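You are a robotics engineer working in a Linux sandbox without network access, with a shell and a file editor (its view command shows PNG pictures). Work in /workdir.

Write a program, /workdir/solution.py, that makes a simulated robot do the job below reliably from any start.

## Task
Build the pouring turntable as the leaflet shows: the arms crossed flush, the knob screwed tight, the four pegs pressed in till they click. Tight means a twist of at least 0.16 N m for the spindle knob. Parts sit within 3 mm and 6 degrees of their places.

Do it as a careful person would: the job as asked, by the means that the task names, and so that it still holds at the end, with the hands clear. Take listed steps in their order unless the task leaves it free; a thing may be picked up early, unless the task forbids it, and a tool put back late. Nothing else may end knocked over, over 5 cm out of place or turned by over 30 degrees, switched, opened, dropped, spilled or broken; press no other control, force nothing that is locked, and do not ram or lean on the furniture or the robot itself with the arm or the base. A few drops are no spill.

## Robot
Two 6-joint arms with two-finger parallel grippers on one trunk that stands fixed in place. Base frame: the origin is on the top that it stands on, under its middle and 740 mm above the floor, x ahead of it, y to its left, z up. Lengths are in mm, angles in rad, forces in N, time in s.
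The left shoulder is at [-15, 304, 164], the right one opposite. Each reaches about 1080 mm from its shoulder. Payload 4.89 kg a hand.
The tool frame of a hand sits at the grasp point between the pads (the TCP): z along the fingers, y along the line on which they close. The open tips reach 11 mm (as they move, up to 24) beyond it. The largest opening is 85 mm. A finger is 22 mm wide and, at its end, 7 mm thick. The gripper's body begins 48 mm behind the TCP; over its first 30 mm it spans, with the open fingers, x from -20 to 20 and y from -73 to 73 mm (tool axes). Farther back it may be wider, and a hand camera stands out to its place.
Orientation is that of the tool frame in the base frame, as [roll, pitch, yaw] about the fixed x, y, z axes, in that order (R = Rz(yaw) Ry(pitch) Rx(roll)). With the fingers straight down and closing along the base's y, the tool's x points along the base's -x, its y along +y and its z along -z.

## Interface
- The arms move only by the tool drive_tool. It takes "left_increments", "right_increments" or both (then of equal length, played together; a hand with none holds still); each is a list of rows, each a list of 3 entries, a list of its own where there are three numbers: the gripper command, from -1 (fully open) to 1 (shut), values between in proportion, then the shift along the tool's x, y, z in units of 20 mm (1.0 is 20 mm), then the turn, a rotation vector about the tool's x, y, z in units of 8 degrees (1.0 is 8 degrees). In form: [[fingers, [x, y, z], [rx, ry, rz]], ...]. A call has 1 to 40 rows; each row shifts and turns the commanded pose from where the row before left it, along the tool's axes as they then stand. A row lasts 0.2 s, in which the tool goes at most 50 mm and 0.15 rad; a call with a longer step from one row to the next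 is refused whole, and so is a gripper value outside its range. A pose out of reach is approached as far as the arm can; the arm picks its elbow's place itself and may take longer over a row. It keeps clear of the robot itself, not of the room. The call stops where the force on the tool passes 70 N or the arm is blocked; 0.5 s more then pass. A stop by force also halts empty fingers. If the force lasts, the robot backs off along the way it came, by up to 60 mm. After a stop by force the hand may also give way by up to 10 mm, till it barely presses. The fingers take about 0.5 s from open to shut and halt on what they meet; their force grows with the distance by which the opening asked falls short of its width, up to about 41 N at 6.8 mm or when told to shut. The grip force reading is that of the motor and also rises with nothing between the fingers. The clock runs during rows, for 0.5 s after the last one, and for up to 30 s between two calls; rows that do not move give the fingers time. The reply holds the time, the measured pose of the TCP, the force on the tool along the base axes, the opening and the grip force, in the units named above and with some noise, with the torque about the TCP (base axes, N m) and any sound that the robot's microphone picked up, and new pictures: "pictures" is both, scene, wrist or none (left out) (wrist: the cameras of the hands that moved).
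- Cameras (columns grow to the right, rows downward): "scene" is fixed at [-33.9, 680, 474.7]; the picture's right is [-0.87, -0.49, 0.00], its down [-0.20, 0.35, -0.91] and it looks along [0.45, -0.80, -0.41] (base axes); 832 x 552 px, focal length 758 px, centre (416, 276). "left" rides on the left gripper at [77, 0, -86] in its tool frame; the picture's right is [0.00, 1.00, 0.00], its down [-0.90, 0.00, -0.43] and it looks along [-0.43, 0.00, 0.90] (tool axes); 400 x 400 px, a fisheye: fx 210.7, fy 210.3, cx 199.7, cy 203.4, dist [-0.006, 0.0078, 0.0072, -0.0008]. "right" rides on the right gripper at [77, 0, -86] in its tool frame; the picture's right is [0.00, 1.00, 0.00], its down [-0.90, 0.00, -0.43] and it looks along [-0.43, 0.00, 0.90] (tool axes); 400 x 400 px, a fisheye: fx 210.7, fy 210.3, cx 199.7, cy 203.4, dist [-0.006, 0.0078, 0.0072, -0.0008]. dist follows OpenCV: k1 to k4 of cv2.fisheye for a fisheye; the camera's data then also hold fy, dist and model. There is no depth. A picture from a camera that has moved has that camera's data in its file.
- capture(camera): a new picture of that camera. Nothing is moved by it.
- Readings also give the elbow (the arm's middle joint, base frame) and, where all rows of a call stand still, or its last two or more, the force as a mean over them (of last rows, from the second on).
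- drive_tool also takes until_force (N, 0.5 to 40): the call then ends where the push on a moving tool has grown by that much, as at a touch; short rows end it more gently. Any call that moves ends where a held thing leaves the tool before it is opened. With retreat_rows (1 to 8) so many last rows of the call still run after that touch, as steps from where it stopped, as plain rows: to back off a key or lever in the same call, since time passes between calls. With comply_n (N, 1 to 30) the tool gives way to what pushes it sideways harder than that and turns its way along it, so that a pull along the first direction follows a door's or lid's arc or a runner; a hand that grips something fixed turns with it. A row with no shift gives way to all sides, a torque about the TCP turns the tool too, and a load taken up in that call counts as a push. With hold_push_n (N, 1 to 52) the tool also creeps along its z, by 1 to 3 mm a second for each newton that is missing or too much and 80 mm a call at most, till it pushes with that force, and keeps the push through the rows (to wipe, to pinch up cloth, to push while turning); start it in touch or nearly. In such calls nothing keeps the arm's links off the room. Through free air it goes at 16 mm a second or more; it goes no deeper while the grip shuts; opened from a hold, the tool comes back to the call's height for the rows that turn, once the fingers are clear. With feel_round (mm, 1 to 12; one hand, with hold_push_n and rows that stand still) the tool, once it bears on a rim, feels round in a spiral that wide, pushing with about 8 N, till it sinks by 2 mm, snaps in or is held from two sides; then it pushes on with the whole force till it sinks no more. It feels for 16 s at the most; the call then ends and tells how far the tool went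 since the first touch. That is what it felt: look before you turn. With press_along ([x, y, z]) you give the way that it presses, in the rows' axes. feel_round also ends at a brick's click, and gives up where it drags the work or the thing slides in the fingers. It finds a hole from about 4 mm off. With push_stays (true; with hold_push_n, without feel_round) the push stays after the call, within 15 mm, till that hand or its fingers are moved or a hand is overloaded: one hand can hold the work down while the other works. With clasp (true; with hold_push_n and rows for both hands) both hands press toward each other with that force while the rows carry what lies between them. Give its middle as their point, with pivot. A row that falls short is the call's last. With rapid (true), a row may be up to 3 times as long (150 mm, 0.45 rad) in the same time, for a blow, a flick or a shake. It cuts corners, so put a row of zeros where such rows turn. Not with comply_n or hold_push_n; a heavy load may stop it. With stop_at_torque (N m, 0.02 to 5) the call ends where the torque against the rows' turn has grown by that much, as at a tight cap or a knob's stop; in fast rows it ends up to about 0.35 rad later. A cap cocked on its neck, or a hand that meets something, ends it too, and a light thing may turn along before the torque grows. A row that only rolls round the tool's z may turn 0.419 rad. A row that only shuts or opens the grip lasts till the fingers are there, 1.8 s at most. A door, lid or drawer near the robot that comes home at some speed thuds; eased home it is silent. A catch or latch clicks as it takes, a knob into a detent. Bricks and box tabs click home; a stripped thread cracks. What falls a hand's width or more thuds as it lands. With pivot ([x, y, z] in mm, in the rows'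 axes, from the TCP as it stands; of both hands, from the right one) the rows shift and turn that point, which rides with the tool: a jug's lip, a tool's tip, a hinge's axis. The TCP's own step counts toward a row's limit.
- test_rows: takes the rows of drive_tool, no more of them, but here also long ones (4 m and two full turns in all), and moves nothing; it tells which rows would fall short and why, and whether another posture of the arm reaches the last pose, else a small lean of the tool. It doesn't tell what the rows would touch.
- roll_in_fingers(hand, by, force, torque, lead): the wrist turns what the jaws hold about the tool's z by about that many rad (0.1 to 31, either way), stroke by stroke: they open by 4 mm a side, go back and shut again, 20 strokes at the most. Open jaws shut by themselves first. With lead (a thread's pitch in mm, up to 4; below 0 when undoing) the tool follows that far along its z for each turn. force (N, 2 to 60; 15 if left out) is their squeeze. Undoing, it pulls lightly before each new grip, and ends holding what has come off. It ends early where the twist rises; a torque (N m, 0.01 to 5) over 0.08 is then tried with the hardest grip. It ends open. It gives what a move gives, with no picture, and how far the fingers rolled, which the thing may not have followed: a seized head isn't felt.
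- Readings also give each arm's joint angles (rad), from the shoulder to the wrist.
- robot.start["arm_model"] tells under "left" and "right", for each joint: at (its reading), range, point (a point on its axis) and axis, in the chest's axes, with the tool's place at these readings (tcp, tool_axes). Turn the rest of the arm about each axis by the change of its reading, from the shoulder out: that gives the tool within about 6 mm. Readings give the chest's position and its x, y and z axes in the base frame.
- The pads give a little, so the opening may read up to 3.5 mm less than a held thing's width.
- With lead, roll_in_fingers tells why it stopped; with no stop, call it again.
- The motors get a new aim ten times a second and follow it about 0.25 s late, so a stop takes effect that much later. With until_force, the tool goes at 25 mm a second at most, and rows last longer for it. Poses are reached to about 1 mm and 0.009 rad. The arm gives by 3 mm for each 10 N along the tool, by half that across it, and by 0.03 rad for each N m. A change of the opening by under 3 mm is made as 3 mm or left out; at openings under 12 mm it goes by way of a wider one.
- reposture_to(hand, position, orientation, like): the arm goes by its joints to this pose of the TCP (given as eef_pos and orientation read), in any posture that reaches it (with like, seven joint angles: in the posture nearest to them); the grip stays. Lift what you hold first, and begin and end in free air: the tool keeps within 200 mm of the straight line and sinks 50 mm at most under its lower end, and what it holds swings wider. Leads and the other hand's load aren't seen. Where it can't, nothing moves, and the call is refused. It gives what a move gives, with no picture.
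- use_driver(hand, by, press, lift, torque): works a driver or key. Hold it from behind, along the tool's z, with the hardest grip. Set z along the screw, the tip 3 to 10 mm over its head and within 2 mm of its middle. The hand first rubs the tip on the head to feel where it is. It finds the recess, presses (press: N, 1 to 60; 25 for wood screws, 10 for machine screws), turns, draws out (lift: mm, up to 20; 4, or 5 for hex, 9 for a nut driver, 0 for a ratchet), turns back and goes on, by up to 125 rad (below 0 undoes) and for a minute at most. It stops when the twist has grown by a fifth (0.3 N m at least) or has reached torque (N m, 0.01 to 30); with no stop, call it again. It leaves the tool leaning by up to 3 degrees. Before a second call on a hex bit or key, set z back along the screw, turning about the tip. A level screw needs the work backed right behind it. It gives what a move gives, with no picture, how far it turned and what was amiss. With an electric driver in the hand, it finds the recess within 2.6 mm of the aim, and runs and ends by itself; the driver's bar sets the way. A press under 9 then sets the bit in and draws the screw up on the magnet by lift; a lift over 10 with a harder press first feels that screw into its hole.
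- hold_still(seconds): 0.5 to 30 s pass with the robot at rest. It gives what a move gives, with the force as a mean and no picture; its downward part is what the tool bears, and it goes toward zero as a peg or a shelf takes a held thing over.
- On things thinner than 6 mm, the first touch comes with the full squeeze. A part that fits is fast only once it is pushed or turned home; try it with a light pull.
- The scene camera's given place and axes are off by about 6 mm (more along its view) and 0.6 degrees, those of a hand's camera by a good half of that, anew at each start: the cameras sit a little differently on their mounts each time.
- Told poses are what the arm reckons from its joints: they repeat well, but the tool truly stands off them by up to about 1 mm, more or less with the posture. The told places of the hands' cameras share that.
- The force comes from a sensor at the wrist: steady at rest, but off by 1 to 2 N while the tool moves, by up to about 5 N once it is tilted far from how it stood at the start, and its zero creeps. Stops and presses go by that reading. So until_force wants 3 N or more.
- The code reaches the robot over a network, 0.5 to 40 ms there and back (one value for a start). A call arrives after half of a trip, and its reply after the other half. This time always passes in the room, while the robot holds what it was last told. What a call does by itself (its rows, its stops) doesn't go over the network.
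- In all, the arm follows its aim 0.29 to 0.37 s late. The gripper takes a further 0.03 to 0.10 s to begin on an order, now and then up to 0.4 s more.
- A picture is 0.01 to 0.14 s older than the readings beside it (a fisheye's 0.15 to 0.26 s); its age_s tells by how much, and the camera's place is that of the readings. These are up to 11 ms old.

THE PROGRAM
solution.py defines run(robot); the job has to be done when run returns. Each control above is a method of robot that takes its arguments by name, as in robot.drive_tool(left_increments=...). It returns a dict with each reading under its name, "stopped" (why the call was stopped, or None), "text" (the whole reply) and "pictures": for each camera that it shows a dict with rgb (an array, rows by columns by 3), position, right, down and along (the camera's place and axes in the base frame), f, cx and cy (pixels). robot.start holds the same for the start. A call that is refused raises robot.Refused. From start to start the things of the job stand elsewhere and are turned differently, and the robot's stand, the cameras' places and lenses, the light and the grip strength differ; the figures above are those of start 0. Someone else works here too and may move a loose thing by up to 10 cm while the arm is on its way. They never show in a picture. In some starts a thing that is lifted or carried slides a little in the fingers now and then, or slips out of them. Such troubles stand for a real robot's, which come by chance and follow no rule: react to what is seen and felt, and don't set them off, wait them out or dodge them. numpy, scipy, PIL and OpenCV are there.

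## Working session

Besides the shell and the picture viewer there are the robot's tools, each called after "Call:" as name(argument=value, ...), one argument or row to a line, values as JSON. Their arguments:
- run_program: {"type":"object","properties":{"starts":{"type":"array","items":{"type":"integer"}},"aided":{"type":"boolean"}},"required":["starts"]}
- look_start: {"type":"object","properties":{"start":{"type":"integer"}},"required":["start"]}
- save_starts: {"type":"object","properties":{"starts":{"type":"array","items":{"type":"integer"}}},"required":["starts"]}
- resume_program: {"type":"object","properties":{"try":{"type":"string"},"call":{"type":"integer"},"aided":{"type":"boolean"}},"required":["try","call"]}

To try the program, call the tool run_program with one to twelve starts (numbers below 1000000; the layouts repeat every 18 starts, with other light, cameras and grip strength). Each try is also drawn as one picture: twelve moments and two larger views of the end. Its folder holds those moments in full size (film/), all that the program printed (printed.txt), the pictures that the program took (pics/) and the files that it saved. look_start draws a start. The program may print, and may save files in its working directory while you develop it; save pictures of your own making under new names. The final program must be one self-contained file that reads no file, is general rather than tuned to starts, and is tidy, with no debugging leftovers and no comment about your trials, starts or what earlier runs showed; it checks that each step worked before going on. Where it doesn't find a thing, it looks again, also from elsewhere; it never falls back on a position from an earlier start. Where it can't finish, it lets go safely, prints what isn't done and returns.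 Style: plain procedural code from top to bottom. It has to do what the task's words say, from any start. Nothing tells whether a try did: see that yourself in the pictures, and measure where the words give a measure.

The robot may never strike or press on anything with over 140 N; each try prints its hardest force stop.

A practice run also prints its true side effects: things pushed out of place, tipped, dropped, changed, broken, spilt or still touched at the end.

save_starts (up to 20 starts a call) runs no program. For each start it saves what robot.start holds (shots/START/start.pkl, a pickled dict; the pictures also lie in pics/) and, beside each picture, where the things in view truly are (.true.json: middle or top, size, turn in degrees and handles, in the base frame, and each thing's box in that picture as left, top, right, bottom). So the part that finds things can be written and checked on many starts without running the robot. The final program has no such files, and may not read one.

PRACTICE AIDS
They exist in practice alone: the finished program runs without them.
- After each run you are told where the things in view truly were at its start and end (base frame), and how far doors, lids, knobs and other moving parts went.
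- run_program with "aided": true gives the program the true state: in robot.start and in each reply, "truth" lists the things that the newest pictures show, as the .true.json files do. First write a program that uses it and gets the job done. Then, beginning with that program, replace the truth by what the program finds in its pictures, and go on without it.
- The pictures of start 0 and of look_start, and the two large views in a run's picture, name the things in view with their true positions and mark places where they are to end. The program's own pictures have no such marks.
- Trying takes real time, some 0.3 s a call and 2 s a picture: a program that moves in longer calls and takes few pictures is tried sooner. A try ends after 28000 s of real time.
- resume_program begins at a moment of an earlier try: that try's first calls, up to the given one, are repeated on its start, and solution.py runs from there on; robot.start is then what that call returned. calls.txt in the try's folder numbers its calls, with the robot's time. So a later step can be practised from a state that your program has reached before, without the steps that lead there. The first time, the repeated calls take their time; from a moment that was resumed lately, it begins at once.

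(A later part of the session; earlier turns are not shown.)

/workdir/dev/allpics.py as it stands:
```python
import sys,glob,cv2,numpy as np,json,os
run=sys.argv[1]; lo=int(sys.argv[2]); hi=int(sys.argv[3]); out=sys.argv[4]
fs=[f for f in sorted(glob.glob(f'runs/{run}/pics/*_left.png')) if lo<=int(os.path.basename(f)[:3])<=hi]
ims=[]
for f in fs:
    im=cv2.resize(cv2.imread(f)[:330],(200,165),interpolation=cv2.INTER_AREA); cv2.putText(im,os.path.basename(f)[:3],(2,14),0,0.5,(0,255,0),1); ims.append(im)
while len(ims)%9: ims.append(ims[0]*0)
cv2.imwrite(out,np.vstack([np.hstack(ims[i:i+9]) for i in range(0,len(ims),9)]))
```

Call:
run_program(
  starts=[148,149,150,151,152,153,154,155,156,157,158,159],
)

```text
start 148: the program ran to its end; ended at 560 s after 226 calls; force stops 0; side effects: none; picture: runs/067_start148/film.png
truly, at the start (base frame, mm): spindle foot middle [230.0, 65.0, 49.0], turned -74.0 degrees; ball bearing middle [211.0, -194.0, 10.0], turned 94.0 degrees; hub disc middle [224.0, -293.0, 12.0], turned 94.0 degrees; nylon collar middle [286.0, -188.0, 9.0], turned 94.0 degrees; black arm middle [313.0, 349.0, 12.0], turned -168.0 degrees; teal arm middle [328.0, 281.0, 12.0], turned -168.0 degrees; spindle knob middle [304.0, -287.0, 17.0], turned 94.0 degrees; canvas peg middle [360.0, -162.0, 24.0], turned 94.0 degrees; canvas peg middle [363.0, -212.0, 24.0], turned 94.0 degrees; canvas peg middle [367.0, -262.0, 24.0], turned 94.0 degrees; canvas peg middle [371.0, -312.0, 24.0], turned 94.0 degrees; turntable leaflet middle [560.0, -45.0, 133.0], turned -87.0 degrees; turntable arms tray middle [320.0, 315.0, 6.0], turned -78.0 degrees; dial tray middle [517.0, 35.0, 665.0], turned -90.0 degrees
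truly, at the end (base frame, mm): spindle foot middle [229.0, 66.0, 49.0], turned -74.0 degrees; hub disc middle [229.0, 66.0, 54.0], turned 121.0 degrees; black arm middle [229.0, 66.0, 70.0], turned 135.0 degrees; teal arm middle [229.0, 66.0, 70.0], turned -135.0 degrees; spindle knob middle [229.0, 66.0, 101.0], turned 150.0 degrees; canvas peg middle [150.0, -14.0, 84.0], turned 51.0 degrees; canvas peg middle [309.0, -13.0, 84.0], turned 140.0 degrees; canvas peg middle [149.0, 145.0, 85.0], turned -64.0 degrees; canvas peg middle [308.0, 146.0, 84.0], turned -126.0 degrees; turntable arms tray middle [320.0, 315.0, 6.0], turned -78.0 degrees

start 149: the program ran to its end; ended at 562 s after 233 calls; force stops 0; side effects: none; picture: runs/067_start149/film.png
truly, at the start (base frame, mm): spindle foot middle [264.0, 54.0, 49.0], turned 91.0 degrees; ball bearing middle [212.0, -247.0, 10.0], turned 104.0 degrees; hub disc middle [241.0, -342.0, 12.0], turned 104.0 degrees; nylon collar middle [284.0, -228.0, 9.0], turned 104.0 degrees; black arm middle [333.0, 338.0, 12.0], turned 174.0 degrees; teal arm middle [325.0, 268.0, 12.0], turned 174.0 degrees; spindle knob middle [319.0, -323.0, 17.0], turned 104.0 degrees; canvas peg middle [352.0, -190.0, 24.0], turned 104.0 degrees; canvas peg middle [365.0, -239.0, 24.0], turned 104.0 degrees; canvas peg middle [377.0, -287.0, 24.0], turned 104.0 degrees; canvas peg middle [389.0, -336.0, 24.0], turned 104.0 degrees; turntable leaflet middle [591.0, -31.0, 133.0], turned -88.0 degrees; turntable parts tray middle [298.0, -281.0, 9.0], turned -76.0 degrees; turntable arms tray middle [329.0, 303.0, 6.0], turned -96.0 degrees
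truly, at the end (base frame, mm): spindle foot middle [263.0, 55.0, 49.0], turned 91.0 degrees; ball bearing middle [263.0, 55.0, 40.0], turned 106.0 degrees; hub disc middle [264.0, 55.0, 54.0], turned 120.0 degrees; nylon collar middle [263.0, 55.0, 83.0], turned 113.0 degrees; black arm middle [264.0, 55.0, 70.0], turned 136.0 degrees; teal arm middle [263.0, 55.0, 70.0], turned -134.0 degrees; spindle knob middle [263.0, 55.0, 101.0], turned 157.0 degrees; canvas peg middle [185.0, -26.0, 84.0], turned 61.0 degrees; canvas peg middle [342.0, 136.0, 85.0], turned -120.0 degrees; canvas peg middle [183.0, 133.0, 84.0], turned -54.0 degrees; canvas peg middle [345.0, -23.0, 84.0], turned 151.0 degrees; turntable arms tray middle [329.0, 303.0, 6.0], turned -96.0 degrees; yellow t-shirt middle [265.0, 605.0, 22.0], its own corners (two of the hem, then the upper outer ends) [[315.0, 629.0, 3.0], [261.0, 599.0, 2.0], [232.0, 667.0, 1.0], [309.0, 490.0, 1.0]], the middle of its top edge [219.0, 570.0, 2.0], 22% lying open

start 150: the program ran to its end; ended at 591 s after 239 calls; force stops 0; side effects: none; picture: runs/067_start150/film.png
truly, at the start (base frame, mm): spindle foot middle [284.0, 13.0, 49.0], turned -23.0 degrees; ball bearing middle [231.0, -241.0, 10.0], turned 103.0 degrees; hub disc middle [259.0, -337.0, 12.0], turned 103.0 degrees; nylon collar middle [304.0, -224.0, 9.0], turned 103.0 degrees; black arm middle [274.0, 274.0, 12.0], turned -178.0 degrees; teal arm middle [277.0, 205.0, 12.0], turned -178.0 degrees; spindle knob middle [336.0, -319.0, 17.0], turned 103.0 degrees; canvas peg middle [373.0, -188.0, 24.0], turned 103.0 degrees; canvas peg middle [384.0, -237.0, 24.0], turned 103.0 degrees; canvas peg middle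 [395.0, -285.0, 24.0], turned 103.0 degrees; canvas peg middle [407.0, -334.0, 24.0], turned 103.0 degrees; turntable leaflet middle [586.0, 46.0, 133.0], turned -90.0 degrees; turntable parts tray middle [317.0, -278.0, 9.0], turned -77.0 degrees; turntable arms tray middle [275.0, 239.0, 6.0], turned -88.0 degrees
truly, at the end (base frame, mm): spindle foot middle [284.0, 13.0, 49.0], turned -23.0 degrees; ball bearing middle [285.0, 13.0, 40.0], turned 111.0 degrees; hub disc middle [284.0, 14.0, 54.0], turned 111.0 degrees; nylon collar middle [284.0, 13.0, 83.0], turned 113.0 degrees; black arm middle [284.0, 13.0, 70.0], turned 136.0 degrees; teal arm middle [284.0, 13.0, 70.0], turned -134.0 degrees; spindle knob middle [284.0, 13.0, 101.0], turned 4.0 degrees; canvas peg middle [206.0, -68.0, 84.0], turned 59.0 degrees; canvas peg middle [204.0, 92.0, 85.0], turned -59.0 degrees; canvas peg middle [363.0, 94.0, 85.0], turned -122.0 degrees; canvas peg middle [365.0, -65.0, 85.0], turned 148.0 degrees; turntable arms tray middle [275.0, 239.0, 6.0], turned -88.0 degrees; turntable leaflet middle [586.0, 46.0, 133.0], turned -90.0 degrees

start 151: the program ran to its end; ended at 556 s after 229 calls; force stops 0; side effects: none; picture: runs/067_start151/film.png
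truly, at the start (base frame, mm): spindle foot middle [242.0, 58.0, 49.0], turned -122.0 degrees; ball bearing middle [228.0, -211.0, 10.0], turned 91.0 degrees; hub disc middle [235.0, -311.0, 12.0], turned 91.0 degrees; nylon collar middle [303.0, -210.0, 9.0], turned 91.0 degrees; black arm middle [318.0, 328.0, 12.0], turned -176.0 degrees; teal arm middle [323.0, 258.0, 12.0], turned -176.0 degrees; spindle knob middle [315.0, -310.0, 17.0], turned 91.0 degrees; canvas peg middle [378.0, -188.0, 24.0], turned 91.0 degrees; canvas peg middle [379.0, -238.0, 24.0], turned 91.0 degrees; canvas peg middle [380.0, -288.0, 24.0], turned 91.0 degrees; canvas peg middle [381.0, -338.0, 24.0], turned 91.0 degrees; turntable leaflet middle [594.0, 22.0, 133.0], turned -90.0 degrees; turntable parts tray middle [304.0, -265.0, 9.0], turned -89.0 degrees; turntable arms tray middle [321.0, 293.0, 6.0], turned -86.0 degrees
truly, at the end (base frame, mm): spindle foot middle [242.0, 59.0, 49.0], turned -121.0 degrees; ball bearing middle [242.0, 59.0, 40.0], turned 90.0 degrees; hub disc middle [242.0, 59.0, 54.0], turned 119.0 degrees; nylon collar middle [242.0, 58.0, 83.0], turned 91.0 degrees; black arm middle [242.0, 59.0, 70.0], turned 136.0 degrees; teal arm middle [242.0, 59.0, 70.0], turned -134.0 degrees; spindle knob middle [242.0, 59.0, 101.0], turned 146.0 degrees; canvas peg middle [320.0, 140.0, 84.0], turned -133.0 degrees; canvas peg middle [161.0, 137.0, 85.0], turned -67.0 degrees; canvas peg middle [323.0, -19.0, 84.0], turned 138.0 degrees; canvas peg middle [164.0, -23.0, 84.0], turned 47.0 degrees; turntable arms tray middle [321.0, 293.0, 6.0], turned -86.0 degrees; turntable leaflet middle [594.0, 22.0, 133.0], turned -90.0 degrees

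start 152: the program ran to its end; ended at 600 s after 236 calls; force stops 0; side effects: none; picture: runs/067_start152/film.png
truly, at the start (base frame, mm): spindle foot middle [239.0, 12.0, 49.0], turned 144.0 degrees; ball bearing middle [200.0, -208.0, 10.0], turned 95.0 degrees; hub disc middle [214.0, -307.0, 12.0], turned 95.0 degrees; nylon collar middle [274.0, -201.0, 9.0], turned 95.0 degrees; black arm middle [327.0, 368.0, 12.0], turned 177.0 degrees; teal arm middle [322.0, 299.0, 12.0], turned 177.0 degrees; spindle knob middle [294.0, -300.0, 17.0], turned 95.0 degrees; canvas peg middle [347.0, -174.0, 24.0], turned 95.0 degrees; canvas peg middle [352.0, -224.0, 24.0], turned 95.0 degrees; canvas peg middle [357.0, -274.0, 24.0], turned 95.0 degrees; canvas peg middle [361.0, -324.0, 24.0], turned 95.0 degrees; turntable leaflet middle [542.0, -6.0, 133.0], turned -92.0 degrees; turntable parts tray middle [280.0, -256.0, 9.0], turned -85.0 degrees; clock parts tray middle [517.0, -235.0, 648.0], turned -90.0 degrees; turntable arms tray middle [325.0, 334.0, 6.0], turned -93.0 degrees
truly, at the end (base frame, mm): spindle foot middle [323.0, -8.0, 49.0], turned 144.0 degrees; hub disc middle [323.0, -8.0, 54.0], turned 125.0 degrees; nylon collar middle [323.0, -8.0, 83.0], turned -67.0 degrees; black arm middle [323.0, -9.0, 70.0], turned 137.0 degrees; teal arm middle [323.0, -8.0, 70.0], turned -133.0 degrees; spindle knob middle [323.0, -8.0, 101.0], turned 149.0 degrees; canvas peg middle [245.0, -90.0, 85.0], turned -138.0 degrees; canvas peg middle [400.0, 73.0, 84.0], turned -127.0 degrees; canvas peg middle [241.0, 69.0, 85.0], turned -63.0 degrees; canvas peg middle [405.0, -86.0, 84.0], turned 143.0 degrees; turntable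 arms tray middle [325.0, 334.0, 6.0], turned -93.0 degrees; yellow t-shirt middle [265.0, 605.0, 22.0], its own corners (two of the hem, then the upper outer ends) [[315.0, 629.0, 3.0], [261.0, 599.0, 2.0], [232.0, 667.0, 1.0], [309.0, 490.0, 1.0]], the middle of its top edge [219.0, 570.0, 2.0], 22% lying open; turntable leaflet middle [542.0, -6.0, 133.0], turned -92.0 degrees

start 153: the program ran to its end; ended at 607 s after 238 calls; force stops 0; side effects: none; picture: runs/067_start153/film.png
truly, at the start (base frame, mm): spindle foot middle [273.0, 5.0, 49.0], turned -160.0 degrees; ball bearing middle [211.0, -197.0, 10.0], turned 90.0 degrees; hub disc middle [216.0, -297.0, 12.0], turned 90.0 degrees; nylon collar middle [286.0, -197.0, 9.0], turned 90.0 degrees; black arm middle [273.0, 270.0, 12.0], turned -178.0 degrees; teal arm middle [276.0, 200.0, 12.0], turned -178.0 degrees; spindle knob middle [296.0, -297.0, 17.0], turned 90.0 degrees; canvas peg middle [361.0, -177.0, 24.0], turned 90.0 degrees; canvas peg middle [361.0, -227.0, 24.0], turned 90.0 degrees; canvas peg middle [361.0, -277.0, 24.0], turned 90.0 degrees; canvas peg middle [361.0, -327.0, 24.0], turned 90.0 degrees; turntable leaflet middle [576.0, 40.0, 133.0], turned -95.0 degrees; turntable parts tray middle [286.0, -252.0, 9.0], turned -90.0 degrees; turntable arms tray middle [275.0, 235.0, 6.0], turned -88.0 degrees
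truly, at the end (base frame, mm): spindle foot middle [272.0, 6.0, 49.0], turned -160.0 degrees; ball bearing middle [272.0, 6.0, 40.0], turned 90.0 degrees; hub disc middle [273.0, 6.0, 54.0], turned 119.0 degrees; nylon collar middle [272.0, 5.0, 83.0], turned 90.0 degrees; black arm middle [273.0, 6.0, 70.0], turned 135.0 degrees; teal arm middle [272.0, 6.0, 70.0], turned -135.0 degrees; spindle knob middle [272.0, 6.0, 101.0], turned -10.0 degrees; canvas peg middle [192.0, -74.0, 84.0], turned 44.0 degrees; canvas peg middle [193.0, 85.0, 84.0], turned -70.0 degrees; canvas peg middle [352.0, -74.0, 84.0], turned 152.0 degrees; canvas peg middle [352.0, 85.0, 85.0], turned -135.0 degrees; turntable arms tray middle [275.0, 235.0, 6.0], turned -88.0 degrees; turntable leaflet middle [576.0, 40.0, 133.0], turned -95.0 degrees

start 154: the program ran to its end; ended at 592 s after 233 calls; force stops 0; side effects: none; picture: runs/067_start154/film.png
truly, at the start (base frame, mm): spindle foot middle [366.0, 14.0, 49.0], turned -153.0 degrees; ball bearing middle [191.0, -215.0, 10.0], turned 98.0 degrees; hub disc middle [210.0, -314.0, 12.0], turned 98.0 degrees; nylon collar middle [265.0, -205.0, 9.0], turned 98.0 degrees; black arm middle [327.0, 323.0, 12.0], turned -179.0 degrees; teal arm middle [328.0, 253.0, 12.0], turned -179.0 degrees; spindle knob middle [290.0, -302.0, 17.0], turned 98.0 degrees; canvas peg middle [336.0, -174.0, 24.0], turned 98.0 degrees; canvas peg middle [344.0, -223.0, 24.0], turned 98.0 degrees; canvas peg middle [351.0, -273.0, 24.0], turned 98.0 degrees; canvas peg middle [358.0, -322.0, 24.0], turned 98.0 degrees; turntable leaflet middle [599.0, 15.0, 133.0], turned -90.0 degrees; turntable parts tray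 middle [273.0, -259.0, 9.0], turned -82.0 degrees; turntable arms tray middle [327.0, 288.0, 6.0], turned -89.0 degrees
truly, at the end (base frame, mm): spindle foot middle [366.0, 14.0, 49.0], turned -152.0 degrees; ball bearing middle [366.0, 15.0, 40.0], turned 98.0 degrees; hub disc middle [366.0, 15.0, 54.0], turned 99.0 degrees; nylon collar middle [366.0, 14.0, 83.0], turned 114.0 degrees; black arm middle [366.0, 14.0, 70.0], turned 137.0 degrees; teal arm middle [366.0, 14.0, 70.0], turned -133.0 degrees; spindle knob middle [366.0, 14.0, 101.0], turned 152.0 degrees; canvas peg middle [448.0, -63.0, 84.0], turned -26.0 degrees; canvas peg middle [284.0, 91.0, 85.0], turned -59.0 degrees; canvas peg middle [443.0, 96.0, 85.0], turned -125.0 degrees; canvas peg middle [289.0, -68.0, 84.0], turned 55.0 degrees; turntable arms tray middle [327.0, 288.0, 6.0], turned -89.0 degrees; turntable leaflet middle [599.0, 15.0, 133.0], turned -90.0 degrees

start 155: the program ran to its end; ended at 642 s after 246 calls; force stops 0; side effects: none; picture: runs/067_start155/film.png
truly, at the start (base frame, mm): spindle foot middle [285.0, -21.0, 49.0], turned -1.0 degrees; ball bearing middle [196.0, -235.0, 10.0], turned 95.0 degrees; hub disc middle [209.0, -334.0, 12.0], turned 95.0 degrees; nylon collar middle [270.0, -228.0, 9.0], turned 95.0 degrees; black arm middle [327.0, 320.0, 12.0], turned 172.0 degrees; teal arm middle [317.0, 251.0, 12.0], turned 172.0 degrees; spindle knob middle [289.0, -327.0, 17.0], turned 95.0 degrees; canvas peg middle [343.0, -202.0, 24.0], turned 95.0 degrees; canvas peg middle [348.0, -252.0, 24.0], turned 95.0 degrees; canvas peg middle [352.0, -302.0, 24.0], turned 95.0 degrees; canvas peg middle [356.0, -352.0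, 24.0], turned 95.0 degrees; turntable leaflet middle [599.0, 15.0, 133.0], turned -90.0 degrees; turntable parts tray middle [275.0, -283.0, 9.0], turned -85.0 degrees; turntable arms tray middle [322.0, 286.0, 6.0], turned -98.0 degrees
truly, at the end (base frame, mm): spindle foot middle [283.0, -20.0, 49.0], turned -1.0 degrees; hub disc middle [284.0, -20.0, 54.0], turned 122.0 degrees; black arm middle [283.0, -20.0, 70.0], turned 132.0 degrees; teal arm middle [283.0, -20.0, 70.0], turned -138.0 degrees; spindle knob middle [283.0, -20.0, 101.0], turned 150.0 degrees; canvas peg middle [199.0, -95.0, 84.0], turned -151.0 degrees; canvas peg middle [209.0, 64.0, 85.0], turned -67.0 degrees; canvas peg middle [358.0, -104.0, 84.0], turned 137.0 degrees; canvas peg middle [367.0, 55.0, 84.0], turned -131.0 degrees; turntable arms tray middle [322.0, 286.0, 6.0], turned -98.0 degrees; yellow t-shirt middle [265.0, 605.0, 22.0], its own corners (two of the hem, then the upper outer ends) [[315.0, 629.0, 3.0], [261.0, 599.0, 2.0], [232.0, 667.0, 1.0], [309.0, 490.0, 1.0]], the middle of its top edge [219.0, 570.0, 2.0], 22% lying open; turntable leaflet middle [599.0, 15.0, 133.0], turned -90.0 degrees

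start 156: the program ran to its end; ended at 585 s after 232 calls; force stops 0; side effects: none; picture: runs/067_start156/film.png
truly, at the start (base frame, mm): spindle foot middle [295.0, -68.0, 49.0], turned -17.0 degrees; ball bearing middle [197.0, -250.0, 10.0], turned 90.0 degrees; hub disc middle [202.0, -350.0, 12.0], turned 90.0 degrees; nylon collar middle [272.0, -250.0, 9.0], turned 90.0 degrees; black arm middle [313.0, 288.0, 12.0], turned 170.0 degrees; teal arm middle [302.0, 219.0, 12.0], turned 170.0 degrees; spindle knob middle [282.0, -350.0, 17.0], turned 90.0 degrees; canvas peg middle [346.0, -229.0, 24.0], turned 90.0 degrees; canvas peg middle [347.0, -279.0, 24.0], turned 90.0 degrees; canvas peg middle [347.0, -329.0, 24.0], turned 90.0 degrees; canvas peg middle [347.0, -379.0, 24.0], turned 90.0 degrees; turntable leaflet middle [585.0, -95.0, 133.0], turned -94.0 degrees; turntable parts tray middle [272.0, -305.0, 9.0], turned -90.0 degrees; turntable arms tray middle [307.0, 253.0, 6.0], turned -100.0 degrees
truly, at the end (base frame, mm): spindle foot middle [295.0, -67.0, 49.0], turned -17.0 degrees; ball bearing middle [295.0, -66.0, 40.0], turned 89.0 degrees; hub disc middle [295.0, -66.0, 54.0], turned 120.0 degrees; nylon collar middle [295.0, -67.0, 83.0], turned -70.0 degrees; black arm middle [295.0, -67.0, 70.0], turned 136.0 degrees; teal arm middle [295.0, -67.0, 70.0], turned -134.0 degrees; spindle knob middle [295.0, -67.0, 101.0], turned 143.0 degrees; canvas peg middle [376.0, -145.0, 84.0], turned -61.0 degrees; canvas peg middle [214.0, 11.0, 84.0], turned -69.0 degrees; canvas peg middle [373.0, 14.0, 84.0], turned -133.0 degrees; canvas peg middle [217.0, -148.0, 84.0], turned 47.0 degrees; turntable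 arms tray middle [307.0, 253.0, 6.0], turned -100.0 degrees

start 157: the program ran to its end; ended at 572 s after 234 calls; force stops 0; side effects: none; picture: runs/067_start157/film.png
truly, at the start (base frame, mm): spindle foot middle [316.0, -13.0, 49.0], turned -147.0 degrees; ball bearing middle [218.0, -252.0, 10.0], turned 103.0 degrees; hub disc middle [246.0, -348.0, 12.0], turned 103.0 degrees; nylon collar middle [291.0, -235.0, 9.0], turned 103.0 degrees; black arm middle [324.0, 306.0, 12.0], turned 170.0 degrees; teal arm middle [311.0, 237.0, 12.0], turned 170.0 degrees; spindle knob middle [324.0, -330.0, 17.0], turned 103.0 degrees; canvas peg middle [359.0, -198.0, 24.0], turned 103.0 degrees; canvas peg middle [370.0, -247.0, 24.0], turned 103.0 degrees; canvas peg middle [382.0, -295.0, 24.0], turned 103.0 degrees; canvas peg middle [394.0, -344.0, 24.0], turned 103.0 degrees; turntable leaflet middle [598.0, 8.0, 133.0], turned -89.0 degrees; turntable parts tray middle [303.0, -288.0, 9.0], turned -77.0 degrees; turntable arms tray middle [317.0, 271.0, 6.0], turned -100.0 degrees
truly, at the end (base frame, mm): spindle foot middle [315.0, -12.0, 49.0], turned -147.0 degrees; hub disc middle [315.0, -12.0, 54.0], turned 111.0 degrees; black arm middle [315.0, -12.0, 70.0], turned 136.0 degrees; teal arm middle [315.0, -12.0, 70.0], turned -134.0 degrees; spindle knob middle [315.0, -12.0, 101.0], turned 158.0 degrees; canvas peg middle [392.0, 70.0, 85.0], turned 47.0 degrees; canvas peg middle [234.0, 66.0, 84.0], turned -55.0 degrees; canvas peg middle [397.0, -89.0, 84.0], turned 150.0 degrees; canvas peg middle [238.0, -93.0, 84.0], turned 60.0 degrees; turntable arms tray middle [317.0, 271.0, 6.0], turned -100.0 degrees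; turntable leaflet middle [598.0, 8.0, 133.0], turned -89.0 degrees

start 158: the program ran to its end; ended at 606 s after 236 calls; force stops 0; side effects: none; picture: runs/067_start158/film.png
truly, at the start (base frame, mm): spindle foot middle [324.0, 39.0, 49.0], turned 108.0 degrees; ball bearing middle [203.0, -194.0, 10.0], turned 97.0 degrees; hub disc middle [219.0, -292.0, 12.0], turned 97.0 degrees; nylon collar middle [277.0, -185.0, 9.0], turned 97.0 degrees; black arm middle [317.0, 332.0, 12.0], turned -180.0 degrees; teal arm middle [317.0, 262.0, 12.0], turned -180.0 degrees; spindle knob middle [299.0, -283.0, 17.0], turned 97.0 degrees; canvas peg middle [349.0, -156.0, 24.0], turned 97.0 degrees; canvas peg middle [355.0, -206.0, 24.0], turned 97.0 degrees; canvas peg middle [361.0, -255.0, 24.0], turned 97.0 degrees; canvas peg middle [367.0, -305.0, 24.0], turned 97.0 degrees; turntable leaflet middle [571.0, -63.0, 133.0], turned -87.0 degrees; turntable parts tray middle [284.0, -239.0, 9.0], turned -83.0 degrees; turntable arms tray middle [317.0, 297.0, 6.0], turned -90.0 degrees
truly, at the end (base frame, mm): spindle foot middle [324.0, 40.0, 49.0], turned 108.0 degrees; hub disc middle [324.0, 40.0, 54.0], turned 123.0 degrees; black arm middle [324.0, 39.0, 70.0], turned 136.0 degrees; teal arm middle [323.0, 39.0, 70.0], turned -134.0 degrees; spindle knob middle [324.0, 40.0, 101.0], turned 151.0 degrees; canvas peg middle [245.0, -41.0, 84.0], turned -135.0 degrees; canvas peg middle [405.0, -39.0, 84.0], turned 143.0 degrees; canvas peg middle [243.0, 118.0, 85.0], turned -62.0 degrees; canvas peg middle [402.0, 120.0, 85.0], turned -127.0 degrees; turntable arms tray middle [317.0, 297.0, 6.0], turned -90.0 degrees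; yellow t-shirt middle [265.0, 605.0, 22.0], its own corners (two of the hem, then the upper outer ends) [[316.0, 628.0, 3.0], [261.0, 599.0, 2.0], [233.0, 667.0, 1.0], [309.0, 490.0, 1.0]], the middle of its top edge [220.0, 570.0, 2.0], 22% lying open

start 159: the program ran to its end; ended at 568 s after 238 calls; force stops 0; side effects: none; picture: runs/067_start159/film.png
truly, at the start (base frame, mm): spindle foot middle [282.0, -3.0, 49.0], turned 119.0 degrees; ball bearing middle [209.0, -220.0, 10.0], turned 94.0 degrees; hub disc middle [221.0, -319.0, 12.0], turned 94.0 degrees; nylon collar middle [283.0, -214.0, 9.0], turned 94.0 degrees; black arm middle [322.0, 317.0, 12.0], turned -177.0 degrees; teal arm middle [325.0, 247.0, 12.0], turned -177.0 degrees; spindle knob middle [301.0, -313.0, 17.0], turned 94.0 degrees; canvas peg middle [356.0, -188.0, 24.0], turned 94.0 degrees; canvas peg middle [360.0, -238.0, 24.0], turned 94.0 degrees; canvas peg middle [364.0, -288.0, 24.0], turned 94.0 degrees; canvas peg middle [368.0, -338.0, 24.0], turned 94.0 degrees; turntable leaflet middle [599.0, 15.0, 133.0], turned -90.0 degrees; turntable parts tray middle [288.0, -269.0, 9.0], turned -86.0 degrees; turntable arms tray middle [324.0, 282.0, 6.0], turned -87.0 degrees
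truly, at the end (base frame, mm): spindle foot middle [281.0, -2.0, 49.0], turned 119.0 degrees; ball bearing middle [282.0, -1.0, 40.0], turned 94.0 degrees; hub disc middle [282.0, -1.0, 54.0], turned 125.0 degrees; nylon collar middle [282.0, -2.0, 83.0], turned 97.0 degrees; black arm middle [282.0, -2.0, 70.0], turned 137.0 degrees; teal arm middle [282.0, -2.0, 70.0], turned -133.0 degrees; spindle knob middle [281.0, -2.0, 101.0], turned 148.0 degrees; canvas peg middle [205.0, -85.0, 85.0], turned 52.0 degrees; canvas peg middle [199.0, 75.0, 85.0], turned -63.0 degrees; canvas peg middle [358.0, 80.0, 84.0], turned -129.0 degrees; canvas peg middle [364.0, -78.0, 84.0], turned 141.0 degrees; turntable arms tray middle [324.0, 282.0, 6.0], turned -87.0 degrees; turntable leaflet middle [599.0, 15.0, 133.0], turned -90.0 degrees
```

```bash
cd /workdir && cat dev/endsheet.py; for r in runs/067_*; do echo -n "$r: "; cat $r/printed.txt | head -3; echo; done; python3 dev/endsheet.py $(cd runs; ls -d 067_*) && cp dev/o.png dev/end067.png; python3 dev/endsheet.py $(cd runs; ls -d 062_*) && cp dev/o.png dev/end062.png; python3 dev/allpics.py 062_start136 0 400 dev/a136.png; python3 dev/allpics.py 067_start155 0 400 dev/a155.png
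```

```text
import cv2,glob,numpy as np,sys
rows=[]
for r in sys.argv[1:]:
    fs=sorted(glob.glob(f'/workdir/runs/{r}/pics/*_left.png'))
    film=sorted(glob.glob(f'/workdir/runs/{r}/film/*'))
    sc=cv2.resize(cv2.imread([f for f in film if f.endswith(('png','jpg'))][-1]),(603,400))
    im=np.hstack([sc,cv2.imread(fs[-1])])
    rows.append(cv2.putText(im,r,(5,25),0,0.8,(0,255,0),2))
while len(rows)%2: rows.append(rows[0]*0)
cv2.imwrite('/workdir/dev/o.png',np.vstack([np.hstack(rows[i:i+2]) for i in range(0,len(rows),2)]))
runs/067_start148: 
runs/067_start149: 
runs/067_start150: 
runs/067_start151: 
runs/067_start152: 
runs/067_start153: 
runs/067_start154: 
runs/067_start155: 
runs/067_start156: 
runs/067_start157: 
runs/067_start158: 
runs/067_start159: 
```

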